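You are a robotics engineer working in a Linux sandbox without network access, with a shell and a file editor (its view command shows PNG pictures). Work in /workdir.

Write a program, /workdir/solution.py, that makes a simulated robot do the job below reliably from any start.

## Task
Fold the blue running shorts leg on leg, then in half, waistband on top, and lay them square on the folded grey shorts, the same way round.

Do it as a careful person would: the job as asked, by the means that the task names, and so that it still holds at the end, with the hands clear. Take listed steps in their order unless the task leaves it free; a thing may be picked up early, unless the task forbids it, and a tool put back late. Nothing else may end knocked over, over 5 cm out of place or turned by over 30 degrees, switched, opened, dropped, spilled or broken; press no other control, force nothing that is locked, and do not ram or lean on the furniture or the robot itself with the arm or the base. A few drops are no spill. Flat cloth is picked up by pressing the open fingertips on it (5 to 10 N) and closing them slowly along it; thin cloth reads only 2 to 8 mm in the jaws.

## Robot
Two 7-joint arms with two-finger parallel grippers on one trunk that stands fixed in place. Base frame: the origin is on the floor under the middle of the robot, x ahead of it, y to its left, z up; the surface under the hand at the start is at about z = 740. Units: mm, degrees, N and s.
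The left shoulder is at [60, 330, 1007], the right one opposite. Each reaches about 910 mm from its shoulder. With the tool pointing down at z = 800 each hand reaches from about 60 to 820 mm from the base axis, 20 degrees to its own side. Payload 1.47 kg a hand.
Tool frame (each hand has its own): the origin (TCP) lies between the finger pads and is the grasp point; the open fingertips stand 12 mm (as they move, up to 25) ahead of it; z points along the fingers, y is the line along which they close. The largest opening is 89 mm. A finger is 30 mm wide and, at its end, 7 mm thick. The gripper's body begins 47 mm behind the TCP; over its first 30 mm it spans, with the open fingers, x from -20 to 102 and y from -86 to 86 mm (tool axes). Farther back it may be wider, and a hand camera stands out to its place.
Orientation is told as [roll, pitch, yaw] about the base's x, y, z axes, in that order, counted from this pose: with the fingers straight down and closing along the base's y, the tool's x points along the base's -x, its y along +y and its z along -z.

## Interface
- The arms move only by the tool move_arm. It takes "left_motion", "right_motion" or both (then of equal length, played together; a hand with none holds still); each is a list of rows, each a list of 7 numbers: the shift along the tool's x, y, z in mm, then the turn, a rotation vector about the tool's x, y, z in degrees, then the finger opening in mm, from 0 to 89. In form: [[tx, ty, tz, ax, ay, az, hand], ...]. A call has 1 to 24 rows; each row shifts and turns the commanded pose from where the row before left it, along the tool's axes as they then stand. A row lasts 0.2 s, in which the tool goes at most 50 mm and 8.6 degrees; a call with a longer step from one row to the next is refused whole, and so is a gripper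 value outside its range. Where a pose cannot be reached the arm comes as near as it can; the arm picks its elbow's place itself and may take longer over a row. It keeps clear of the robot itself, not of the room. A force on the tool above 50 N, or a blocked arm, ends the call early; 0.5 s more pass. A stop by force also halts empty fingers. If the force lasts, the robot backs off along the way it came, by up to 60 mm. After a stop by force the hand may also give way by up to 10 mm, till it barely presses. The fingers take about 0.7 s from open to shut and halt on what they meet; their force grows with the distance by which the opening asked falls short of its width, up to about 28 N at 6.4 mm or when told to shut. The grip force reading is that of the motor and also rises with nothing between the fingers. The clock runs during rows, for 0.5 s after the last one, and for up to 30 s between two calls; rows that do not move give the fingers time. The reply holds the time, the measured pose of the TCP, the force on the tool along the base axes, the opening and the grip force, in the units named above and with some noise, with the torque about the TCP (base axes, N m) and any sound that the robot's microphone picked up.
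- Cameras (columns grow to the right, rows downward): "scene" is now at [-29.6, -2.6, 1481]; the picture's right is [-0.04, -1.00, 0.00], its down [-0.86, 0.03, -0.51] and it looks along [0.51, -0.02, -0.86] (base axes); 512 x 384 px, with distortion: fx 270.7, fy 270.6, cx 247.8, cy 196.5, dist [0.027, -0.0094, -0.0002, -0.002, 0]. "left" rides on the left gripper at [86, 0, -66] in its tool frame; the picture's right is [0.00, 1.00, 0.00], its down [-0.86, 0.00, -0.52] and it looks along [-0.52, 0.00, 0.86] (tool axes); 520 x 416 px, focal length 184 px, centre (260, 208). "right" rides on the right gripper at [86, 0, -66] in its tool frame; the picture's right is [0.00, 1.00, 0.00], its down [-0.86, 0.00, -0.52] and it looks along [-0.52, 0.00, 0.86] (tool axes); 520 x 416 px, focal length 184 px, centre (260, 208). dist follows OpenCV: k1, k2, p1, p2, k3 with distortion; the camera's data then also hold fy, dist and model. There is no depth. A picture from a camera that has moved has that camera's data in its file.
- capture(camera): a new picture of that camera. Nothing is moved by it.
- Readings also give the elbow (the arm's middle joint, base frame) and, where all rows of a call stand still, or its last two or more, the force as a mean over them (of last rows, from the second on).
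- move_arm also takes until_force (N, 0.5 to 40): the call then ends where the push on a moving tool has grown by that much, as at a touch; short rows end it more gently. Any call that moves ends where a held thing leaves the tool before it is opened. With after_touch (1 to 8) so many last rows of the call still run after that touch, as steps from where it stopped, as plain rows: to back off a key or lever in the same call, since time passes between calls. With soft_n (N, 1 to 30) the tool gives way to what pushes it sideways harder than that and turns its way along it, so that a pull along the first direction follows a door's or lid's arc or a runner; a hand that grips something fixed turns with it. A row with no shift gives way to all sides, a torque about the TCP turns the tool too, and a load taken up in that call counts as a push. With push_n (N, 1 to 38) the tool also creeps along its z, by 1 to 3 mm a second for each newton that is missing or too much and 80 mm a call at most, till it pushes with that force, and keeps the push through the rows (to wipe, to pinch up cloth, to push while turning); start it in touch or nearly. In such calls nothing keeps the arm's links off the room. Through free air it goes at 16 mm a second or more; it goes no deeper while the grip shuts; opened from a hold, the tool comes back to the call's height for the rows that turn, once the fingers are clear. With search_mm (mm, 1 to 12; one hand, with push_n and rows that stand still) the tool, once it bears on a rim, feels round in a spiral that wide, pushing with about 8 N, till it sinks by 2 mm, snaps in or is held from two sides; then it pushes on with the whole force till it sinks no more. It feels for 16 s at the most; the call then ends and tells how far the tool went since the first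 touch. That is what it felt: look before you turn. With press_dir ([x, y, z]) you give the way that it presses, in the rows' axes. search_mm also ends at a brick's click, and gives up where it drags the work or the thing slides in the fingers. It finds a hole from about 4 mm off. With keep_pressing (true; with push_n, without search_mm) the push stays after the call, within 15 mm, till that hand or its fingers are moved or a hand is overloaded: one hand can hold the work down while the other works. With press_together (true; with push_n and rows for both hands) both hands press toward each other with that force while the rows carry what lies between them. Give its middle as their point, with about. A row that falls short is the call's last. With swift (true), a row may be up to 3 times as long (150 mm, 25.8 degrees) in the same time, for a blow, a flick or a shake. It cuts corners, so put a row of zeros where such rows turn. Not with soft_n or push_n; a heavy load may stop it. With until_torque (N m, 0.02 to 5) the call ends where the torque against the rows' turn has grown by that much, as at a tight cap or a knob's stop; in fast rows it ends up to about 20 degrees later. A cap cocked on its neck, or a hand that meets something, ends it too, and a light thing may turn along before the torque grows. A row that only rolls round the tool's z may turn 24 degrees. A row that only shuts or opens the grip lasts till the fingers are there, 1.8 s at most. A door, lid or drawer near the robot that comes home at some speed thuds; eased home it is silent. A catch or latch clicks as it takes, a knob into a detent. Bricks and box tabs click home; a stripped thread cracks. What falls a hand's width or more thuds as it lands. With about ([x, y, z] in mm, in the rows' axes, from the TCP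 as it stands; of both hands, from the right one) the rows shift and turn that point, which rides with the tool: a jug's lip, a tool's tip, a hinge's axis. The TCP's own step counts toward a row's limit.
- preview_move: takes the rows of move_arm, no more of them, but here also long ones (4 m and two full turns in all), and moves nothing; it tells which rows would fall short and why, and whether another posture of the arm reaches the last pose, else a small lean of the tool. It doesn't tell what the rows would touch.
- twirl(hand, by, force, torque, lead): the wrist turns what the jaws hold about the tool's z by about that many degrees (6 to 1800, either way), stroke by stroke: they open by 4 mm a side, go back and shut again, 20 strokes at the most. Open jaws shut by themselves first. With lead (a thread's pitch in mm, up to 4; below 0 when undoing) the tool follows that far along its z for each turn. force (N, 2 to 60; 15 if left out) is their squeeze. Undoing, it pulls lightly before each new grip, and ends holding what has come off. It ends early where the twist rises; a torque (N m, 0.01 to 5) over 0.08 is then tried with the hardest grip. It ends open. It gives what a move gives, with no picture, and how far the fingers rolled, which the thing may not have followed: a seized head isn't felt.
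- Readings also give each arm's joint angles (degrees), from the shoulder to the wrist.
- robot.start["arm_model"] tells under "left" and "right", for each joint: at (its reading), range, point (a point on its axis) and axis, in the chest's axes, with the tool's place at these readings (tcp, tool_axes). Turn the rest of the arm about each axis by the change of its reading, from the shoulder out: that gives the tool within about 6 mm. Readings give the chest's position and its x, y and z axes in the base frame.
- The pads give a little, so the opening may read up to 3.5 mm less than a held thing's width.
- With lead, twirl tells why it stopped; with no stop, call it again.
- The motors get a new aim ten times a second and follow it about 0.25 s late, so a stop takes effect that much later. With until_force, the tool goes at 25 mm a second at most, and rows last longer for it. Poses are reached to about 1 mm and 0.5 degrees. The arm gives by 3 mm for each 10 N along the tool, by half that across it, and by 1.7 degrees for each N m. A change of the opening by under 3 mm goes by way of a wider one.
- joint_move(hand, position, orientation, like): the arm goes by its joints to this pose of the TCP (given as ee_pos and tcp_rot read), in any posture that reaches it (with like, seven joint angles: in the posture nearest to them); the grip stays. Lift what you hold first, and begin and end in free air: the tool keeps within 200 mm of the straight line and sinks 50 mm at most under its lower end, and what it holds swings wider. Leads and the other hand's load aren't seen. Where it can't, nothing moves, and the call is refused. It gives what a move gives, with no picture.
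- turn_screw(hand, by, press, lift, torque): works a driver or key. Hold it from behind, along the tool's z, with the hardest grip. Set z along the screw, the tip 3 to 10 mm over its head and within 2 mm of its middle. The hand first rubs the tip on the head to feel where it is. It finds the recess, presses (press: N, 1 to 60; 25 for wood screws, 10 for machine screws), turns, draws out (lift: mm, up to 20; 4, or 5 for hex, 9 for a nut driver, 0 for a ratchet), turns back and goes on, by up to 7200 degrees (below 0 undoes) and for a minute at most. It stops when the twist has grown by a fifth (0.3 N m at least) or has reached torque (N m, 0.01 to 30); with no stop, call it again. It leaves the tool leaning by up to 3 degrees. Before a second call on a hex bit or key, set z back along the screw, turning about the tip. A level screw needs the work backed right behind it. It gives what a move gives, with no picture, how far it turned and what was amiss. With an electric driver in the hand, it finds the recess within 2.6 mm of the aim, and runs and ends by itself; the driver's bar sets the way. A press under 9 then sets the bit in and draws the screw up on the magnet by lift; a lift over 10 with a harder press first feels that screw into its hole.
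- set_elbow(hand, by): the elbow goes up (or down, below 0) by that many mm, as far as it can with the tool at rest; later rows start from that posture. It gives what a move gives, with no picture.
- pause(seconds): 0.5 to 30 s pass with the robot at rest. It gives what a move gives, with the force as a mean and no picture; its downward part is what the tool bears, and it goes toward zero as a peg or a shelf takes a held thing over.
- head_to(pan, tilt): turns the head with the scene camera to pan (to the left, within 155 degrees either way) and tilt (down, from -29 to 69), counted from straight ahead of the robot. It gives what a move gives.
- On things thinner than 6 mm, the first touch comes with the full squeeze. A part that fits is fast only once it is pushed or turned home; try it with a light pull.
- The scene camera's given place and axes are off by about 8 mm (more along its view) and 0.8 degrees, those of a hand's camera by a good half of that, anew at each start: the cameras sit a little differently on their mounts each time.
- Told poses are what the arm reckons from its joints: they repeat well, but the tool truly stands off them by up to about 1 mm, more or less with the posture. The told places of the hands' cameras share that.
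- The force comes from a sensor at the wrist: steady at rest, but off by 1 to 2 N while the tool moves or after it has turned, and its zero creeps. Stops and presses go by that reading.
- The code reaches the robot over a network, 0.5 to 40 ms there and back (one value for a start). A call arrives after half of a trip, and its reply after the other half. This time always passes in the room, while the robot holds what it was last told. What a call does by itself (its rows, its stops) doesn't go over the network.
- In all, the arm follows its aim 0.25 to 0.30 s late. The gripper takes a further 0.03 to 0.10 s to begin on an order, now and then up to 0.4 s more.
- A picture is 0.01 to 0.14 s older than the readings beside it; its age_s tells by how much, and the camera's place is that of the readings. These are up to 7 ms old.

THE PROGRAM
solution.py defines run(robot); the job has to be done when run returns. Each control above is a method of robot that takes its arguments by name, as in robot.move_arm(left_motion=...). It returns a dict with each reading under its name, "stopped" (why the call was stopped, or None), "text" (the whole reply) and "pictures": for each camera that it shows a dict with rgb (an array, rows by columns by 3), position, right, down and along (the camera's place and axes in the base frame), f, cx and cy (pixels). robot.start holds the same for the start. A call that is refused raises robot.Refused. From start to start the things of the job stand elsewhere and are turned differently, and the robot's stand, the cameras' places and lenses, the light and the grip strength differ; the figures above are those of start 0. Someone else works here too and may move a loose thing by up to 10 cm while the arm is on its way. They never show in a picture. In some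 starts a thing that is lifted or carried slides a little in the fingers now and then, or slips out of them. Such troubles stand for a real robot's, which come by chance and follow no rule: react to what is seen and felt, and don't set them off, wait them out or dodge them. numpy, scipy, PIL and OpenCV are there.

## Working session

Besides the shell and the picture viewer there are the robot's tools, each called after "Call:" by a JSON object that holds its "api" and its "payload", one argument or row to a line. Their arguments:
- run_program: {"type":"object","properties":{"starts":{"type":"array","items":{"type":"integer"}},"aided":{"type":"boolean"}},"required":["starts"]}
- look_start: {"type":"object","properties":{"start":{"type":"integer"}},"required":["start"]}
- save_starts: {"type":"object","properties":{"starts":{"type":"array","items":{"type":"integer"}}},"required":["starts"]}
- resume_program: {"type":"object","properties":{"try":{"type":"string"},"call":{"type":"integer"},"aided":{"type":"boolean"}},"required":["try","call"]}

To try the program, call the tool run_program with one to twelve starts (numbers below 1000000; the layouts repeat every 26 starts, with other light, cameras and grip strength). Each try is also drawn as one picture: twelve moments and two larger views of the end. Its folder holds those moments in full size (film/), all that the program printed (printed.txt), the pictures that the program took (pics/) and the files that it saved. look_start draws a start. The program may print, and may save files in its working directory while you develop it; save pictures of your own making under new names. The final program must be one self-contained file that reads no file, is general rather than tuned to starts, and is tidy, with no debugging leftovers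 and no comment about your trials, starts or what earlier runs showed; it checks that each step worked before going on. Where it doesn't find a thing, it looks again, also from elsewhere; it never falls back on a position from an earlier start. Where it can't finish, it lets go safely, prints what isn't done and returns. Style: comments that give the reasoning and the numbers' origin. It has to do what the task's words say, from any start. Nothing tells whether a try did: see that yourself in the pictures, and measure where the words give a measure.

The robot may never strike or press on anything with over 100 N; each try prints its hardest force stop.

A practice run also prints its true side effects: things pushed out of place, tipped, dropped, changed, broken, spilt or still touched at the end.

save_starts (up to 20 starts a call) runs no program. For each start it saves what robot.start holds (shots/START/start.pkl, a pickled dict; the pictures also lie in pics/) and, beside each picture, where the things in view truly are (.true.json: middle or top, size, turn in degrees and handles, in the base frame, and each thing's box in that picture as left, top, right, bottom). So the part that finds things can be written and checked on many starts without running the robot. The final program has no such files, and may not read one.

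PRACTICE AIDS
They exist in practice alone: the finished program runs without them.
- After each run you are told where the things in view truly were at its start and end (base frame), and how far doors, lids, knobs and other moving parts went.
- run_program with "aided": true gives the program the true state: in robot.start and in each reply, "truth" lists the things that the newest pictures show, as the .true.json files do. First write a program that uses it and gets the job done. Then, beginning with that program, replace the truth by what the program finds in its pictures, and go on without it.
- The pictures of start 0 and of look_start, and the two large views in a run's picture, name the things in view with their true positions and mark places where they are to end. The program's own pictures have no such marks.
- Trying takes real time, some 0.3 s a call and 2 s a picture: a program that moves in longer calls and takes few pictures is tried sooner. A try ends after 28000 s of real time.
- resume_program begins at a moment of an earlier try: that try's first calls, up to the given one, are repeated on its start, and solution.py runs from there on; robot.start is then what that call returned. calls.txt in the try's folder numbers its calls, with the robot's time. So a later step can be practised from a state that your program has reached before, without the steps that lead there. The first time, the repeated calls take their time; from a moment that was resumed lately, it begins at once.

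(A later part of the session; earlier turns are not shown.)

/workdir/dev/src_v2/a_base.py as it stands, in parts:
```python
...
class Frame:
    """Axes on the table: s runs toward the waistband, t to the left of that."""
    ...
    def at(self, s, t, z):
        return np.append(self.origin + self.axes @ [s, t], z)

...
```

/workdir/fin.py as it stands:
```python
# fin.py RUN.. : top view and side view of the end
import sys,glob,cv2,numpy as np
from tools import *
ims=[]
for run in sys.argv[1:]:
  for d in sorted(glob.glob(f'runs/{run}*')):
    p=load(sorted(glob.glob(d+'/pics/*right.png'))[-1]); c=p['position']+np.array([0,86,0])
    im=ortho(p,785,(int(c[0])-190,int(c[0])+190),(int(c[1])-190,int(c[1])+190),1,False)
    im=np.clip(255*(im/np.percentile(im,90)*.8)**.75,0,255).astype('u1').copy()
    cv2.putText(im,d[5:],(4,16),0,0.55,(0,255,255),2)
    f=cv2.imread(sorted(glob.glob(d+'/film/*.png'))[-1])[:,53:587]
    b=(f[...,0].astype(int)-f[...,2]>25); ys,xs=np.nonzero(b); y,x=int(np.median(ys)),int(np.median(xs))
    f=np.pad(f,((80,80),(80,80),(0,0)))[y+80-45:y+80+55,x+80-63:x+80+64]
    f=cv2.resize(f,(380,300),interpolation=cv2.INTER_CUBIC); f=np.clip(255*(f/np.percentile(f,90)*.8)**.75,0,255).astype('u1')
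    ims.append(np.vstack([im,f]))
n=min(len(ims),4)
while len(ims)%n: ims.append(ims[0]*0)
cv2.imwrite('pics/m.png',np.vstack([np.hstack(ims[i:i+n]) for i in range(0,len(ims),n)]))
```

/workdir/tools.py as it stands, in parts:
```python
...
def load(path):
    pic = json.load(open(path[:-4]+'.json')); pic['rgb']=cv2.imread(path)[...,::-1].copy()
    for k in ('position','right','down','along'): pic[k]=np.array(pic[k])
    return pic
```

Call:
{"api": "run_program", "payload": {
  "starts": [262,263,264,265,266,268,269,270,271,272,273,274],
  "aided": true
}}

```text
start 262: the program ran to its end; ended at 130 s after 69 calls; force stops 0; side effects: none; picture: runs/024_start262/film.png
truly, at the start (base frame, mm): blue running shorts middle [503.0, 10.0, 743.0], its own corners (two of the hem, then the upper outer ends) [[254.0, 319.0, 746.0], [276.0, -315.0, 746.0], [751.0, -180.0, 747.0], [737.0, 212.0, 751.0]], the middle of its top edge [745.0, 18.0, 742.0], 100% lying open; folded grey shorts middle [557.0, -519.0, 764.0], turned -102.0 degrees; folded black shorts middle [553.0, -512.0, 748.0], turned -105.0 degrees
truly, at the end (base frame, mm): blue running shorts middle [542.0, -494.0, 786.0], its own corners (two of the hem, then the upper outer ends) [[583.0, -684.0, 769.0], [604.0, -674.0, 779.0], [687.0, -521.0, 774.0], [681.0, -557.0, 783.0]], the middle of its top edge [660.0, -370.0, 788.0], 29% lying open; folded grey shorts middle [557.0, -519.0, 764.0], turned -102.0 degrees; folded black shorts middle [553.0, -512.0, 748.0], turned -105.0 degrees
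result [ 4.  0. -6. 13.] [ 64. -21.] -2.07 69736.0 -19.95

start 263: the program ran to its end; ended at 189 s after 93 calls; force stops 0; side effects: none; picture: runs/024_start263/film.png
truly, at the start (base frame, mm): blue running shorts middle [503.0, 10.0, 743.0], its own corners (two of the hem, then the upper outer ends) [[254.0, 319.0, 746.0], [276.0, -315.0, 746.0], [751.0, -180.0, 747.0], [737.0, 212.0, 751.0]], the middle of its top edge [745.0, 18.0, 742.0], 100% lying open; folded grey shorts middle [484.0, -513.0, 764.0], turned -77.0 degrees
truly, at the end (base frame, mm): blue running shorts middle [457.0, -499.0, 782.0], its own corners (two of the hem, then the upper outer ends) [[578.0, -620.0, 773.0], [591.0, -620.0, 777.0], [607.0, -532.0, 776.0], [600.0, -535.0, 796.0]], the middle of its top edge [571.0, -351.0, 793.0], 29% lying open; folded grey shorts middle [484.0, -513.0, 764.0], turned -77.0 degrees; folded black shorts middle [477.0, -509.0, 748.0], turned -80.0 degrees
Once more, as a corner slipped out of the fingers.
result [-6. 18. -4.  1.] [0. 3.] -1.51 69600.0 2.36

start 264: the program ran to its end; ended at 131 s after 69 calls; force stops 0; side effects: none; picture: runs/024_start264/film.png
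truly, at the start (base frame, mm): blue running shorts middle [503.0, 10.0, 743.0], its own corners (two of the hem, then the upper outer ends) [[254.0, 319.0, 746.0], [276.0, -315.0, 746.0], [751.0, -180.0, 747.0], [737.0, 212.0, 751.0]], the middle of its top edge [745.0, 18.0, 742.0], 100% lying open; folded grey shorts middle [442.0, -521.0, 764.0], turned -75.0 degrees; folded black shorts middle [435.0, -517.0, 748.0], turned -78.0 degrees
truly, at the end (base frame, mm): blue running shorts middle [422.0, -507.0, 781.0], its own corners (two of the hem, then the upper outer ends) [[522.0, -645.0, 774.0], [543.0, -644.0, 783.0], [584.0, -504.0, 775.0], [577.0, -527.0, 785.0]], the middle of its top edge [530.0, -347.0, 797.0], 32% lying open; folded grey shorts middle [442.0, -521.0, 764.0], turned -75.0 degrees; folded black shorts middle [435.0, -517.0, 748.0], turned -78.0 degrees
result [ 0. -0.  4.  1.] [  0. -13.] 4.99 74916.0 2.6

start 265: the program ran to its end; ended at 167 s after 93 calls; force stops 0; side effects: none; picture: runs/024_start265/film.png
truly, at the start (base frame, mm): blue running shorts middle [503.0, -40.0, 743.0], its own corners (two of the hem, then the upper outer ends) [[254.0, 269.0, 746.0], [276.0, -365.0, 746.0], [751.0, -230.0, 747.0], [737.0, 162.0, 751.0]], the middle of its top edge [745.0, -32.0, 742.0], 100% lying open; folded grey shorts middle [425.0, -569.0, 764.0], turned -75.0 degrees; folded black shorts middle [418.0, -565.0, 748.0], turned -77.0 degrees
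truly, at the end (base frame, mm): blue running shorts middle [463.0, -535.0, 778.0], its own corners (two of the hem, then the upper outer ends) [[556.0, -672.0, 742.0], [582.0, -643.0, 741.0], [601.0, -557.0, 742.0], [615.0, -554.0, 748.0]], the middle of its top edge [567.0, -374.0, 749.0], 30% lying open; folded grey shorts middle [425.0, -569.0, 764.0], turned -75.0 degrees; folded black shorts middle [418.0, -565.0, 748.0], turned -77.0 degrees
result [  2.  10. -16.  -1.] [14. 17.] -1.18 67956.0 2.1
result [ 10.  10. -16.   1.] [14. 17.] -1.54 66524.0 1.25
result [ 14.  12. -12.   5.] [10. 15.] -1.8 66248.0 -0.75

start 266: the program ran to its end; ended at 154 s after 79 calls; force stops 0; side effects: none; picture: runs/024_start266/film.png
truly, at the start (base frame, mm): blue running shorts middle [503.0, 10.0, 743.0], its own corners (two of the hem, then the upper outer ends) [[254.0, 319.0, 746.0], [276.0, -315.0, 746.0], [751.0, -180.0, 747.0], [737.0, 212.0, 751.0]], the middle of its top edge [745.0, 18.0, 742.0], 100% lying open; folded grey shorts middle [523.0, -526.0, 764.0], turned -91.0 degrees; folded black shorts middle [517.0, -520.0, 748.0], turned -94.0 degrees
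truly, at the end (base frame, mm): blue running shorts middle [509.0, -509.0, 782.0], its own corners (two of the hem, then the upper outer ends) [[585.0, -670.0, 772.0], [600.0, -677.0, 773.0], [651.0, -562.0, 774.0], [650.0, -569.0, 788.0]], the middle of its top edge [644.0, -380.0, 782.0], 30% lying open; folded grey shorts middle [523.0, -526.0, 764.0], turned -91.0 degrees; folded black shorts middle [517.0, -520.0, 748.0], turned -94.0 degrees
result [ 0. -0. -8. -5.] [12.  7.] -0.48 70948.0 -1.61
result [ 2. -0. -4. -3.] [8. 7.] -2.19 71432.0 -2.19

start 268: the program ran to its end; ended at 109 s after 69 calls; force stops 0; side effects: none; picture: runs/024_start268/film.png
truly, at the start (base frame, mm): blue running shorts middle [503.0, 110.0, 743.0], its own corners (two of the hem, then the upper outer ends) [[254.0, 419.0, 746.0], [276.0, -215.0, 746.0], [751.0, -80.0, 747.0], [737.0, 312.0, 751.0]], the middle of its top edge [745.0, 118.0, 742.0], 100% lying open; folded grey shorts middle [408.0, -393.0, 764.0], turned -90.0 degrees; folded black shorts middle [402.0, -387.0, 748.0], turned -93.0 degrees
truly, at the end (base frame, mm): blue running shorts middle [508.0, -26.0, 745.0], its own corners (two of the hem, then the upper outer ends) [[285.0, -204.0, 757.0], [278.0, -200.0, 741.0], [750.0, -57.0, 743.0], [746.0, -72.0, 753.0]], the middle of its top edge [741.0, 114.0, 762.0], 51% lying open; folded grey shorts middle [408.0, -393.0, 764.0], turned -90.0 degrees; folded black shorts middle [402.0, -387.0, 748.0], turned -93.0 degrees
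The shorts are not folded and stacked as asked: the grey shorts are not in view.

start 269: the program ran to its end; ended at 131 s after 69 calls; force stops 0; side effects: none; picture: runs/024_start269/film.png
truly, at the start (base frame, mm): blue running shorts middle [503.0, 10.0, 743.0], its own corners (two of the hem, then the upper outer ends) [[254.0, 319.0, 746.0], [276.0, -315.0, 746.0], [751.0, -180.0, 747.0], [737.0, 212.0, 751.0]], the middle of its top edge [745.0, 18.0, 742.0], 100% lying open; folded grey shorts middle [533.0, -504.0, 764.0], turned -78.0 degrees
truly, at the end (base frame, mm): blue running shorts middle [511.0, -491.0, 782.0], its own corners (two of the hem, then the upper outer ends) [[615.0, -630.0, 773.0], [635.0, -632.0, 772.0], [669.0, -516.0, 776.0], [665.0, -514.0, 792.0]], the middle of its top edge [629.0, -331.0, 787.0], 31% lying open; folded grey shorts middle [533.0, -504.0, 764.0], turned -78.0 degrees; folded black shorts middle [526.0, -500.0, 748.0], turned -81.0 degrees
result [-2. -0. -4.  3.] [-0. -1.] -0.15 73744.0 -0.15

start 270: the program ran to its end; ended at 129 s after 69 calls; force stops 0; side effects: none; picture: runs/024_start270/film.png
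truly, at the start (base frame, mm): blue running shorts middle [503.0, 10.0, 743.0], its own corners (two of the hem, then the upper outer ends) [[254.0, 319.0, 746.0], [276.0, -315.0, 746.0], [751.0, -180.0, 747.0], [737.0, 212.0, 751.0]], the middle of its top edge [745.0, 18.0, 742.0], 100% lying open; folded grey shorts middle [398.0, -505.0, 764.0], turned -94.0 degrees; folded black shorts middle [393.0, -499.0, 748.0], turned -96.0 degrees
truly, at the end (base frame, mm): blue running shorts middle [382.0, -487.0, 781.0], its own corners (two of the hem, then the upper outer ends) [[456.0, -655.0, 771.0], [480.0, -635.0, 771.0], [518.0, -555.0, 774.0], [516.0, -563.0, 785.0]], the middle of its top edge [535.0, -377.0, 794.0], 31% lying open; folded grey shorts middle [398.0, -505.0, 764.0], turned -94.0 degrees; folded black shorts middle [393.0, -499.0, 748.0], turned -96.0 degrees
result [-0.  6. -4. -1.] [0. 7.] -1.11 73280.0 0.9

start 271: the program ran to its end; ended at 134 s after 69 calls; force stops 0; side effects: none; picture: runs/024_start271/film.png
truly, at the start (base frame, mm): blue running shorts middle [503.0, 110.0, 743.0], its own corners (two of the hem, then the upper outer ends) [[254.0, 419.0, 746.0], [276.0, -215.0, 746.0], [751.0, -80.0, 747.0], [737.0, 312.0, 751.0]], the middle of its top edge [745.0, 118.0, 742.0], 100% lying open; folded grey shorts middle [494.0, -437.0, 764.0], turned -73.0 degrees
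truly, at the end (base frame, mm): blue running shorts middle [473.0, -424.0, 781.0], its own corners (two of the hem, then the upper outer ends) [[584.0, -543.0, 774.0], [621.0, -524.0, 778.0], [622.0, -443.0, 775.0], [622.0, -453.0, 786.0]], the middle of its top edge [578.0, -272.0, 794.0], 31% lying open; folded grey shorts middle [494.0, -437.0, 764.0], turned -73.0 degrees; folded black shorts middle [486.0, -433.0, 748.0], turned -76.0 degrees
result [ 2.  8. -4.  1.] [-0.  9.] 2.18 73416.0 3.56

start 272: the program ran to its end; ended at 149 s after 79 calls; force stops 0; side effects: none; picture: runs/024_start272/film.png
truly, at the start (base frame, mm): blue running shorts middle [503.0, 10.0, 743.0], its own corners (two of the hem, then the upper outer ends) [[254.0, 319.0, 746.0], [276.0, -315.0, 746.0], [751.0, -180.0, 747.0], [737.0, 212.0, 751.0]], the middle of its top edge [745.0, 18.0, 742.0], 100% lying open
truly, at the end (base frame, mm): blue running shorts middle [539.0, -499.0, 781.0], its own corners (two of the hem, then the upper outer ends) [[607.0, -671.0, 772.0], [627.0, -654.0, 777.0], [663.0, -552.0, 774.0], [681.0, -566.0, 782.0]], the middle of its top edge [684.0, -379.0, 784.0], 31% lying open; folded grey shorts middle [554.0, -519.0, 764.0], turned -93.0 degrees; folded black shorts middle [548.0, -513.0, 748.0], turned -95.0 degrees
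result [ -0.   4. -10.  -3.] [20. -3.] 1.47 72072.0 -0.92
result [ 2.  4. -4. -3.] [8. 3.] -1.7 72680.0 -1.7

start 273: the program ran to its end; ended at 149 s after 79 calls; force stops 0; side effects: none; picture: runs/024_start273/film.png
truly, at the start (base frame, mm): blue running shorts middle [503.0, 10.0, 743.0], its own corners (two of the hem, then the upper outer ends) [[254.0, 319.0, 746.0], [276.0, -315.0, 746.0], [751.0, -180.0, 747.0], [737.0, 212.0, 751.0]], the middle of its top edge [745.0, 18.0, 742.0], 100% lying open; folded grey shorts middle [434.0, -533.0, 764.0], turned -92.0 degrees; folded black shorts middle [428.0, -527.0, 748.0], turned -95.0 degrees
truly, at the end (base frame, mm): blue running shorts middle [423.0, -512.0, 781.0], its own corners (two of the hem, then the upper outer ends) [[491.0, -693.0, 769.0], [514.0, -675.0, 775.0], [569.0, -563.0, 774.0], [563.0, -576.0, 783.0]], the middle of its top edge [571.0, -389.0, 787.0], 32% lying open; folded grey shorts middle [434.0, -533.0, 764.0], turned -92.0 degrees; folded black shorts middle [428.0, -527.0, 748.0], turned -95.0 degrees
result [ 6. -0. -2.  1.] [  2. -13.] 3.8 73948.0 2.68
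result [ 6. -0. -2.  1.] [ 2. -9.] 2.38 74052.0 0.42

start 274: the program ran to its end; ended at 131 s after 69 calls; force stops 0; side effects: none; picture: runs/024_start274/film.png
truly, at the start (base frame, mm): blue running shorts middle [503.0, 60.0, 743.0], its own corners (two of the hem, then the upper outer ends) [[254.0, 369.0, 746.0], [276.0, -265.0, 746.0], [751.0, -130.0, 747.0], [737.0, 262.0, 751.0]], the middle of its top edge [745.0, 68.0, 742.0], 100% lying open; folded grey shorts middle [495.0, -484.0, 764.0], turned -85.0 degrees; folded black shorts middle [488.0, -479.0, 748.0], turned -87.0 degrees
truly, at the end (base frame, mm): blue running shorts middle [476.0, -464.0, 782.0], its own corners (two of the hem, then the upper outer ends) [[568.0, -608.0, 773.0], [591.0, -612.0, 773.0], [630.0, -501.0, 775.0], [623.0, -508.0, 793.0]], the middle of its top edge [608.0, -322.0, 791.0], 31% lying open; folded grey shorts middle [495.0, -484.0, 764.0], turned -85.0 degrees; folded black shorts middle [488.0, -479.0, 748.0], turned -87.0 degrees
result [-6. 10. -4.  1.] [ 6. -7.] 0.64 72964.0 -0.46
```

```bash
cd /workdir; python3 fin.py 024 && for s in 265 268; do echo == $s; grep -A1 -E "pilefit|moved|^ +G " runs/024_start$s/log.txt | cut -c1-200 | grep -E "##|G "; done; grep -h pilefit runs/024*/log.txt | tr '\n' ' '
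```

```text
== 265
      G [425, -569, 764] 15
## pilefit 0.79 0.45
## pilefit 0.98 0.56
## pilefit 0.61 0.46
## moved [17.3  0.1] -0.73
## lay 300 280 30.0 0 0
## pilefit 0.65 0.44
## moved [31.3 -0.4] -0.17
## lay 300 280 30.0 5 0
## pilefit 0.63 0.39
## moved [2.9 0.1] -1.34
== 268
      G [408, -393, 764] 0
## pilefit 0.95 0.5
## pilefit 0.52 0.39
## pilefit 0.99 0.51
## pilefit 0.48 0.39
## pilefit 0.86 0.49
## pilefit 0.46 0.38
## pilefit 0.96 0.41
## pilefit 0.45 0.37
## pilefit 1.0 0.52 ## pilefit 0.97 0.52 ## pilefit 0.82 0.46 ## pilefit 0.98 0.53 ## pilefit 0.76 0.38 ## pilefit 0.98 0.54 ## pilefit 1.0 0.45 ## pilefit 0.93 0.52 ## pilefit 1.0 0.44 ## pilefit 0.79 0.45 ## pilefit 0.98 0.56 ## pilefit 0.61 0.46 ## pilefit 0.65 0.44 ## pilefit 0.63 0.39 ## pilefit 1.0 0.43 ## pilefit 0.97 0.51 ## pilefit 1.0 0.48 ## pilefit 0.95 0.5 ## pilefit 0.52 0.39 ## pilefit 0.99 0.51 ## pilefit 0.48 0.39 ## pilefit 0.86 0.49 ## pilefit 0.46 0.38 ## pilefit 0.96 0.41 ## pilefit 0.45 0.37 ## pilefit 1.0 0.44 ## pilefit 0.97 0.52 ## pilefit 1.0 0.46 ## pilefit 0.72 0.44 ## pilefit 0.87 0.49 ## pilefit 1.0 0.44 ## pilefit 0.99 0.57 ## pilefit 0.97 0.51 ## pilefit 0.98 0.58 ## pilefit 1.0 0.43 ## pilefit 0.98 0.53 ## pilefit 0.96 0.46 ## pilefit 0.98 0.55 ## pilefit 0.98 0.5 ## pilefit 0.98 0.57 ## pilefit 0.99 0.57 ## pilefit 0.96 0.5 ## pilefit 0.99 0.59 
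```

View /workdir/pics/m.png

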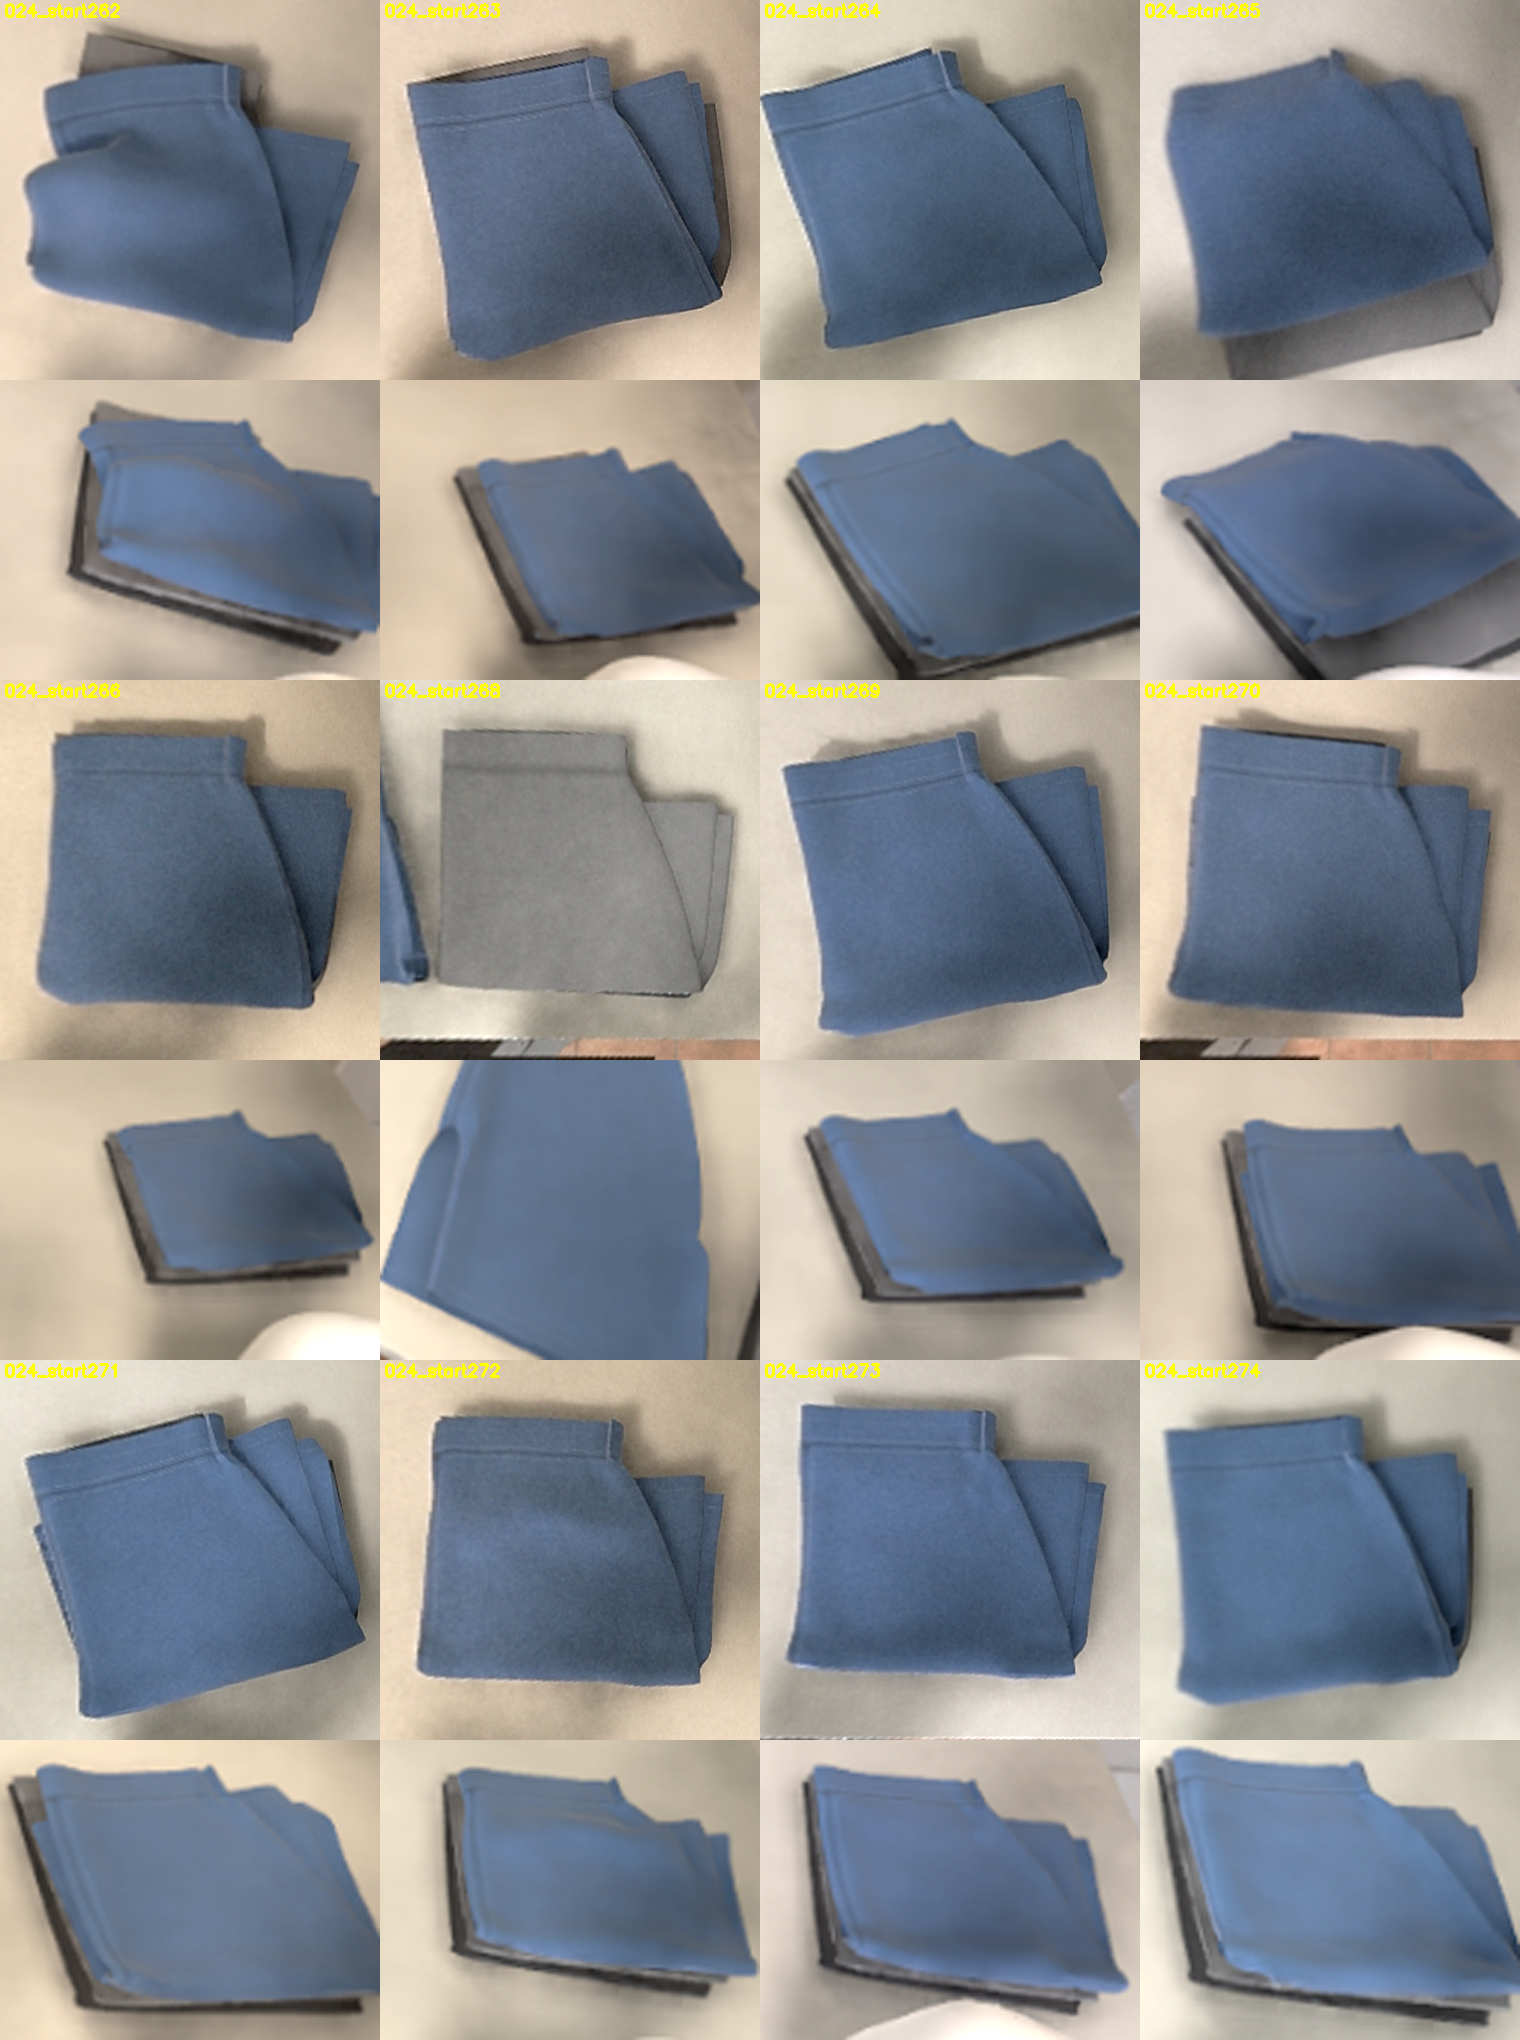

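```bash
cd /workdir && sed -n '/^1[1-9] /,/^3[0-9] /p' runs/024_start263/log.txt | head -60 | cut -c1-330; echo; echo ==== 262;  sed -n '/^39 /,$p' runs/024_start262/log.txt | grep -v joint_move | cut -c1-230
```

```text
11 move_arm  1s t 16.2 r [292, 313, 803] [0, 0, 179] F[0.2, -0.2, -0.4] o40.1 q[70, 54, 1, 63, -1, 63, 71]
12 move_arm  until_force=4 6s t 18.6 r [291, 313, 767] [0, 0, 179] F[-0.1, 0.3, 1.2] o40.1 q[70, 57, 1, 64, -1, 59, 72] stopped in row 5 (right hand): the force on the tool changed by as much as was asked; the commanded pose now lies on the row's line, as far along as the tool got 
      T [[255, 320, 745], [276, -316, 745], [751, -181, 746], [737, 213, 750]] top 758 neck [745, 18, 742]
13 move_arm  push_n=7 16s t 20.7 r [292, 313, 767] [0, 0, 179] F[-0.3, -1.8, 7.2] o1.5 q[70, 56, 1, 65, -1, 58, 72] 
      T [[262, 323, 750], [279, -314, 745], [745, -176, 746], [736, 213, 750]] top 758 neck [740, 22, 742]
14 move_arm  13s t 22.3 r [291, 297, 784] [-34, -2, 180] F[-0.3, 0.2, -0.1] o0.8 q[46, 42, 26, 108, 13, 2, 49] 
      T [[260, 318, 760], [279, -314, 745], [745, -176, 745], [736, 214, 750]] top 768 neck [740, 22, 742]
15 joint_move  15s t 25.2 l [731, 196, 941] [0, 0, -178] F[0.5, 0.1, -2.8] o88.7 q[11, 50, 1, 47, -1, 83, 14]
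16 move_arm  11s t 27.2 l [730, 193, 859] [0, 0, -178] F[0.4, 0.4, -2.7] o88.7 q[11, 50, 1, 60, -1, 69, 14]
17 move_arm  9s t 28.9 l [730, 194, 859] [0, 0, -178] F[0.5, -0.1, -2.6] o40.1 q[11, 50, 1, 60, -1, 69, 14]
18 capture left 1s
## corner left [764. 208.] [735.9 210. ]
19 move_arm  7s t 30.1 l [716, 199, 803] [0, 0, -178] F[0.7, 0.6, -2.9] o40.1 q[10, 50, 1, 71, -1, 60, 14]
20 move_arm  until_force=4 18s t 32.6 l [716, 200, 768] [0, 0, -178] F[-0.4, 0.1, 2.3] o40.1 q[10, 53, 1, 71, -1, 56, 14] stopped in row 5 (left hand): the force on the tool changed by as much as was asked; the commanded pose now lies on the row's line, as far along as the tool got 
      T [[260, 318, 760], [279, -314, 745], [745, -176, 745], [737, 213, 749]] top 768 neck [740, 21, 742]
21 move_arm  push_n=7 76s t 40.4 l [716, 198, 768] [0, 0, -178] F[-0.1, -0.6, 6.7] o6.5 q[10, 53, 1, 71, -1, 56, 14] 
      T [[261, 319, 759], [279, -307, 744], [753, -167, 745], [736, 201, 751]] top 768 neck [744, 32, 742]
22 move_arm  17s t 42.1 l [717, 285, 803] [0, 0, -180] F[0.0, -0.1, -0.2] o4.4 q[3, 48, 1, 74, -1, 58, 5] r [296, 376, 828] [-35, -2, 178] F[0.4, -0.1, 0.3] o0.8 q[59, 47, 15, 88, 11, 14, 59] 
      T [[267, 387, 798], [305, -231, 744], [770, -70, 745], [737, 286, 785]] top 812 neck [752, 129, 742]
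23 move_arm  15s t 43.7 l [720, 288, 794] [0, 0, -180] F[-0.5, -0.3, -0.1] o4.4 q[3, 49, 1, 74, -1, 57, 5] r [293, 383, 804] [-35, -2, 178] F[0.5, -0.2, 0.1] o0.8 q[59, 51, 15, 85, 11, 13, 58] 
      T [[265, 397, 775], [305, -230, 745], [770, -70, 745], [739, 290, 776]] top 788 neck [753, 129, 742]
24 move_arm  7s t 45.9 l [720, 288, 794] [0, 0, -180] F[0.1, -0.1, 0.2] o39.5 q[3, 49, 1, 74, -1, 57, 5] r [294, 384, 804] [-35, -2, 178] F[-0.4, 0.2, 0.1] o40.1 q[59, 51, 15, 85, 11, 13, 58] 
      T [[264, 411, 747], [305, -231, 744], [770, -70, 745], [736, 310, 751]] top 762 neck [753, 128, 742]
25 move_arm  3s t 48.0 l [719, 288, 939] [0, 0, -180] F[0.0, -0.1, 0.0] o39.5 q[3, 41, 1, 62, -1, 76, 4]
26 joint_move  3s t 50.7 l [480, 480, 1000] [0, 0, 180] F[-0.1, 0.1, 0.1] o39.5 q[-13, -6, -6, 118, -1, 68, -19]
27 move_arm  1s t 52.2 r [293, 383, 940] [-35, -2, 178] F[-0.4, -0.1, 0.2] o40.1 q[60, 38, 13, 83, 11, 27, 63]
28 joint_move  3s t 55.5 r [451, -500, 1070] [0, 0, 90] F[-0.3, 0.1, 0.2] o40.1 q[-22, -10, -1, 111, 0, 79, 67]
29 move_arm  2s t 57.6 l [480, 480, 1000] [0, 0, 180] F[0.1, -0.1, 0.1] o88.7 q[-13, -6, -6, 118, -1, 68, -19] r [450, -500, 1070] [0, 0, 90] F[-0.3, 0.3, 0.3] o88.7 q[-22, -10, -1, 111, 0, 79, 67]
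30 capture scene 1s

==== 262
39 capture scene 1s
## pilefit 1.0 0.52
41 capture right 1s
## pilefit 0.97 0.52
43 capture right 1s
## parcel [745.3 108.4] 3.42 481.56 306.82 186.6 121956.0 2.54
45 move_arm  1s t 81.3 r [496, -148, 867] [0, 0, 94] F[-0.1, 0.3, -0.1] o89.0 q[25, 8, -2, 124, 0, 48, 109]
47 move_arm  1s t 85.0 l [483, 86, 870] [0, 52, 93] F[-1.1, -0.5, -1.2] o88.3 q[6, 9, 8, 134, 75, 50, -132]
48 move_arm  1s t 86.2 l [482, 86, 870] [0, 52, 93] F[-1.4, -0.9, -1.2] o83.5 q[6, 9, 8, 134, 75, 50, -132] r [496, -148, 867] [0, 0, 93] F[-0.1, 0.0, -0.2] o83.5 q[25, 8, -2, 124, 0, 48, 109]
49 move_arm  1s t 87.1 l [483, 85, 805] [0, 52, 93] F[-1.0, -1.1, -1.5] o83.5 q[6, 19, 8, 132, 81, 47, -142]
50 move_arm  until_force=4 9s t 89.7 l [482, 84, 765] [0, 52, 93] F[-0.4, 0.3, 2.0] o83.5 q[6, 26, 9, 130, 85, 46, -149] stopped in row 5 (left hand): the force on the tool changed by as much as was asked; the commanded pose now l
      T [[292, -222, 757], [286, -213, 742], [754, -68, 743], [754, -68, 757]] top 763 neck [746, 116, 758]
51 move_arm  push_n=7 21s t 93.0 l [484, 85, 771] [0, 52, 93] F[1.6, -0.9, 6.2] o11.5 q[6, 25, 9, 130, 85, 46, -148] 
      T [[287, -205, 757], [282, -195, 742], [743, -48, 743], [743, -47, 757]] top 779 neck [710, 135, 759]
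52 move_arm  7s t 94.2 r [496, -149, 803] [0, 0, 93] F[0.0, 0.2, -0.5] o83.5 q[25, 15, -2, 128, 1, 37, 108]
53 move_arm  until_force=4 18s t 96.9 r [497, -149, 759] [0, 0, 93] F[-0.4, -0.3, 2.6] o83.8 q[24, 21, -2, 128, 2, 31, 108] stopped in row 5 (right hand): the force on the tool changed by as much as was asked; the commanded pose n
      T [[288, -205, 757], [282, -195, 742], [743, -48, 743], [743, -47, 757]] top 779 neck [710, 135, 759]
54 move_arm  push_n=7 38s t 100.5 r [498, -147, 772] [0, 0, 94] F[-1.6, 1.0, 8.3] o11.2 q[25, 20, -2, 128, 1, 32, 108] 
      T [[337, -225, 756], [322, -214, 742], [735, -58, 744], [728, -68, 755]] top 784 neck [713, 117, 762]
55 move_arm  13s t 101.8 l [482, 85, 848] [0, 52, 93] F[0.8, -0.5, -0.7] o11.2 q[6, 12, 8, 133, 77, 49, -135] r [495, -150, 843] [0, 0, 93] F[-0.5, 0.7, -0.8] o9.9 q[25, 10, -3, 126, 1, 44, 109] 
      T [[368, -220, 755], [355, -208, 742], [703, -64, 743], [697, -73, 752]] top 857 neck [687, 112, 763]
56 move_arm  23s t 105.0 l [482, 84, 1100] [0, 52, 94] F[0.0, -0.1, -1.0] o11.2 q[4, -12, 6, 122, 57, 68, -98] r [496, -148, 1097] [0, 0, 93] F[-0.1, 0.2, -1.0] o9.9 q[24, -1, -2, 97, 0, 84, 110] 
      T [[468, -191, 899], [501, -186, 883], [489, -64, 823], [526, -81, 841]] top 1107 neck [528, 102, 850]
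## lay 300 280 75.0 110 20
## lay 300 232 75.0 110 16
## lay 250 190 75.0 75 0
## lay 195 145 64.34 15 0
## lay 135 100 53.68 0 0
## lay 80 55 43.03 0 0
## lay 36 16 33.79 0 0
57 move_arm  33s t 109.1 l [612, -382, 1060] [-81, 12, 56] F[0.0, 1.0, -0.8] o9.9 q[69, 82, -70, 31, 39, 6, -47] r [681, -607, 1059] [-75, 0, 107] F[-0.5, 0.5, -0.9] o9.9 q[10, 28, -56, 104, 110, 68, -25] 
      T [[733, -638, 876], [755, -622, 868], [671, -515, 815], [733, -524, 836]] top 1068 neck [689, -347, 842]
58 capture scene 1s 
      T [[733, -638, 876], [755, -622, 868], [671, -515, 815], [733, -525, 836]] top 1068 neck [689, -347, 842]
## pilefit 0.82 0.46
## moved [ 0.1 -0.6] -0.27
59 move_arm  25s t 112.7 l [563, -376, 888] [-66, 28, 31] F[-0.5, 0.7, -0.8] o9.9 q[30, 79, 47, 56, -31, -6, -82] r [512, -605, 887] [-54, 0, 77] F[0.2, 0.2, 0.1] o9.6 q[29, 10, -62, 137, 125, 27, -42] 
      T [[623, -668, 744], [649, -665, 752], [691, -520, 773], [736, -536, 771]] top 894 neck [658, -362, 785]
60 move_arm  15s t 114.6 l [473, -356, 810] [-47, 41, 42] F[0.4, 0.0, 0.8] o9.9 q[27, 72, 42, 78, -24, -9, -68] r [422, -586, 809] [-34, 0, 77] F[0.4, -0.3, 0.4] o9.6 q[27, 11, -59, 145, 103, 19, -25] 
      T [[583, -684, 769], [604, -674, 780], [687, -521, 774], [680, -558, 784]] top 827 neck [660, -370, 787]
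61 move_arm  10s t 116.4 l [473, -356, 810] [-47, 41, 42] F[-0.2, 0.7, -0.3] o35.8 q[27, 72, 42, 78, -24, -9, -68] r [423, -585, 809] [-34, 0, 77] F[0.0, -0.1, 0.4] o35.8 q[27, 11, -59, 145, 103, 19, -24] 
      T [[583, -684, 769], [604, -674, 779], [687, -521, 774], [681, -557, 783]] top 828 neck [660, -370, 788]
62 move_arm  7s t 118.3 l [443, -350, 906] [-47, 41, 42] F[-0.4, 0.7, -0.2] o35.8 q[26, 55, 41, 90, -20, -8, -61] r [404, -582, 909] [-4, 0, 77] F[0.7, 0.1, 0.2] o35.5 q[-2, -8, -34, 135, -4, 48, 69]
63 move_arm  2s t 121.4 l [452, 100, 948] [-47, 41, 42] F[-0.2, 0.7, -0.1] o35.8 q[-83, 71, 92, 149, -41, 20, -84]
65 move_arm  1s t 125.2 r [404, -581, 940] [-4, 0, 77] F[0.2, 0.2, 0.1] o35.5 q[-2, -11, -33, 132, -6, 53, 71]
67 move_arm  1s t 128.4 l [480, 480, 1001] [0, 0, 180] F[0.7, 0.7, 1.5] o89.0 q[-20, -6, 0, 118, 0, 68, -20] r [450, -500, 1070] [0, 0, 90] F[0.2, 0.1, 0.0] o89.0 q[-24, -11, 0, 111, 0, 79, 66]
69 capture right 1s
## result [ 4.  0. -6. 13.] [ 64. -21.] -2.07 69736.0 -19.95
```

View /workdir/runs/024_start262/film.png

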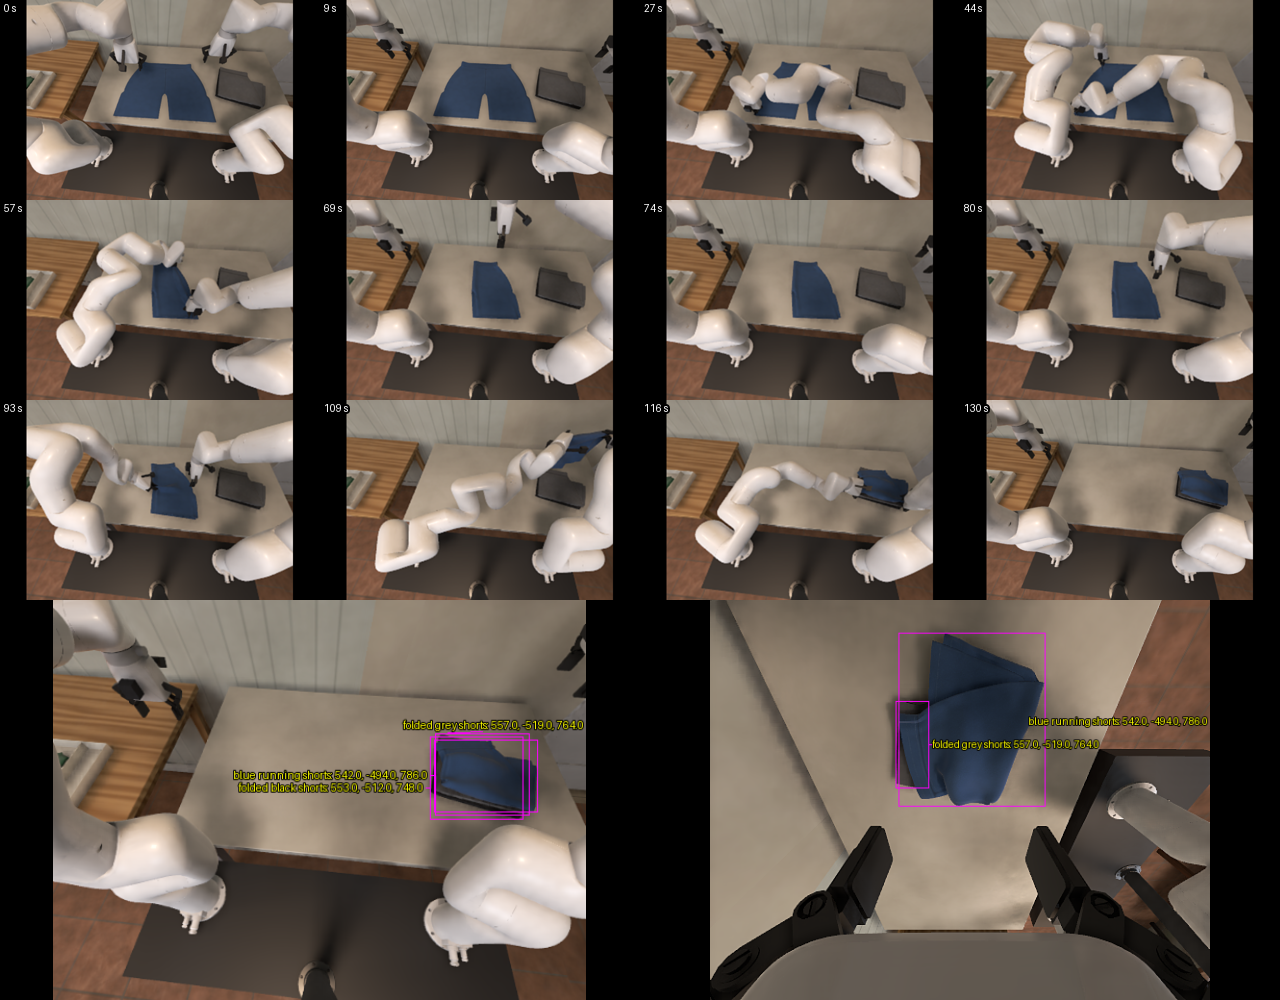

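```bash
cd /workdir && cat dev/exp5.py; cat trace.py; ls dev; grep -E "## (lay|result)" runs/022_start54/log.txt runs/019_start54/log.txt | cut -d: -f2 | head -60
```

```text
def _run(robot):
    job=Job(robot); hands=job.hands; pile=Frame(PILE[:2],PILE[2]); corner=pile.moved(-139,158)
    for (s,t),(ds,dt),yaw,op,F in NUDGES:
        axes=tool(pile.angle+yaw)
        hands.swing('right',(corner.at(s,t,PILE_TOP+70),axes)); hands.fingers(op,['right'],2)
        hands.play(hands.rows({'right':[(corner.at(s,t,PILE_TOP+5),axes)]},10),until_force=2)
        p=hands.pose('right')[0]
        hands.play(hands.rows({'right':[(p,axes),(p,axes),(p+corner.at(ds,dt,0)-corner.at(0,0,0),axes)]},5),push_n=F)
        peek('right')
        hands.move(right=[(hands.pose('right')[0]+50*UP,axes)])
    job.judge(pile)
# trace.py RUN.. : corners in the pile's corner frame during the lay-down
import re,sys,glob,numpy as np,ast
exec(open('src/a_base.py').read())
for run in sys.argv[1:]:
  for d in sorted(glob.glob(f'runs/{run}*')):
    L=open(d+'/log.txt').read().split('\n')
    g=[l for l in L if l.strip().startswith('G ')]
    m=[l for l in L if l.startswith('## pile')]
    if g: c=ast.literal_eval(g[-1].strip()[2:g[-1].strip().index(']')+1]); a=float(g[-1].split()[-1])
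    elif m: v=[float(x) for x in re.findall(r'-?[\d.]+',m[-1])]; c,a=v[:2],v[2]
    else: continue
    f=Frame(c,a).moved(-139,158); on=not any(l.startswith("## lay") for l in L); print(d); hand='';last=None
    for l in L:
        if l.startswith('## lay'): on=True
        if not on: continue
        if 'move_arm' in l or 'joint_move' in l:
            hand=''
            for h,p,r in re.findall(r' ([lr]) (\[[^]]*\]) (\[[^]]*\])',l):
                p=np.array(eval(p));R=Rotation.from_euler('xyz',eval(r),degrees=True).as_matrix()@DOWN
                tip=p+R@[-15*(h=='l'),0,25]; hand+=f" {h}({f.local(tip)[0]:.0f},{f.local(tip)[1]:.0f},{tip[2]-772:.0f})"
        if l.strip().startswith('T '):
            C=np.array(eval(l.strip()[2:l.strip().index(']]')+2])+[eval(l.split('neck')[1])])
            txt=' '.join(f"{n}({q[0]:.0f},{q[1]:.0f},{z-772})" for n,q,z in zip(('hemU','hemL','wL','wU','neck'),f.local(C),C[:,2]))+' top '+str(int(l.split('top')[1].split()[0])-772)
            if hand: print('  ',hand,'|',txt); hand=''
            last=txt
    print('   END',last)
c_job_v1.py
e1.py
e2.py
e3.py
e4.py
e5.py
exp1.py
exp2.py
exp3.py
exp4.py
exp5.py
kin.py
lib.py
model.py
src_v2
## result [-134. -144.] [132. 162.] 0.87 71616.0 -0.23
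## lay 272 280 60 114
## lay 268 232 60 102
## lay 212 180 60 18
## lay 130 100 25 0
## lay 72 48 15 0
## lay 40 18 10 0
## result [-146. -134.] [132. 166.] 5.02 73532.0 2.01
```

```bash
cd /workdir && python3 - <<'E'
import json,glob,numpy as np
exec(open('src/a_base.py').read())
rows={}
for d in sorted(glob.glob('shots/*')):
    s=int(d.split('/')[1])
    for f in glob.glob(d+'/pics/*.true.json'):
        J=json.load(open(f)); J=J if isinstance(J,list) else J.get('things',J)
        for T in J:
            if 'grey' in T['name']: rows[s%26]=T
for k in sorted(rows):
    T=rows[k]; F=Frame(T['centre'],T['yaw']+90); c=F.at(136,151,0)
    print(k,T['centre'][:2],round(F.angle),'far-left corner dist',round(np.hypot(c[0]-60,c[1]-330)))
print(rows[2])
E
```

```text
0 [441.0, -531.0] -16 far-left corner dist 935
1 [497.0, -518.0] 4 far-left corner dist 888
3 [484.0, -513.0] 13 far-left corner dist 846
4 [442.0, -521.0] 15 far-left corner dist 821
5 [425.0, -569.0] 15 far-left corner dist 851
6 [523.0, -526.0] -1 far-left corner dist 929
7 [459.0, -537.0] -16 far-left corner dist 950
8 [408.0, -393.0] 0 far-left corner dist 749
9 [533.0, -504.0] 12 far-left corner dist 874
10 [399.0, -505.0] -4 far-left corner dist 847
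11 [494.0, -437.0] 17 far-left corner dist 781
12 [554.0, -519.0] -3 far-left corner dist 951
13 [434.0, -533.0] -2 far-left corner dist 883
14 [495.0, -484.0] 5 far-left corner dist 858
18 [472.0, -523.0] 19 far-left corner dist 828
19 [518.0, -612.0] 6 far-left corner dist 969
20 [470.0, -526.0] 7 far-left corner dist 868
21 [409.0, -404.0] 0 far-left corner dist 758
22 [501.0, -519.0] 14 far-left corner dist 858
24 [483.0, -581.0] -4 far-left corner dist 957
25 [449.0, -485.0] 1 far-left corner dist 843Traceback (most recent call last):
  File "<stdin>", line 13, in <module>
KeyError: 2
```

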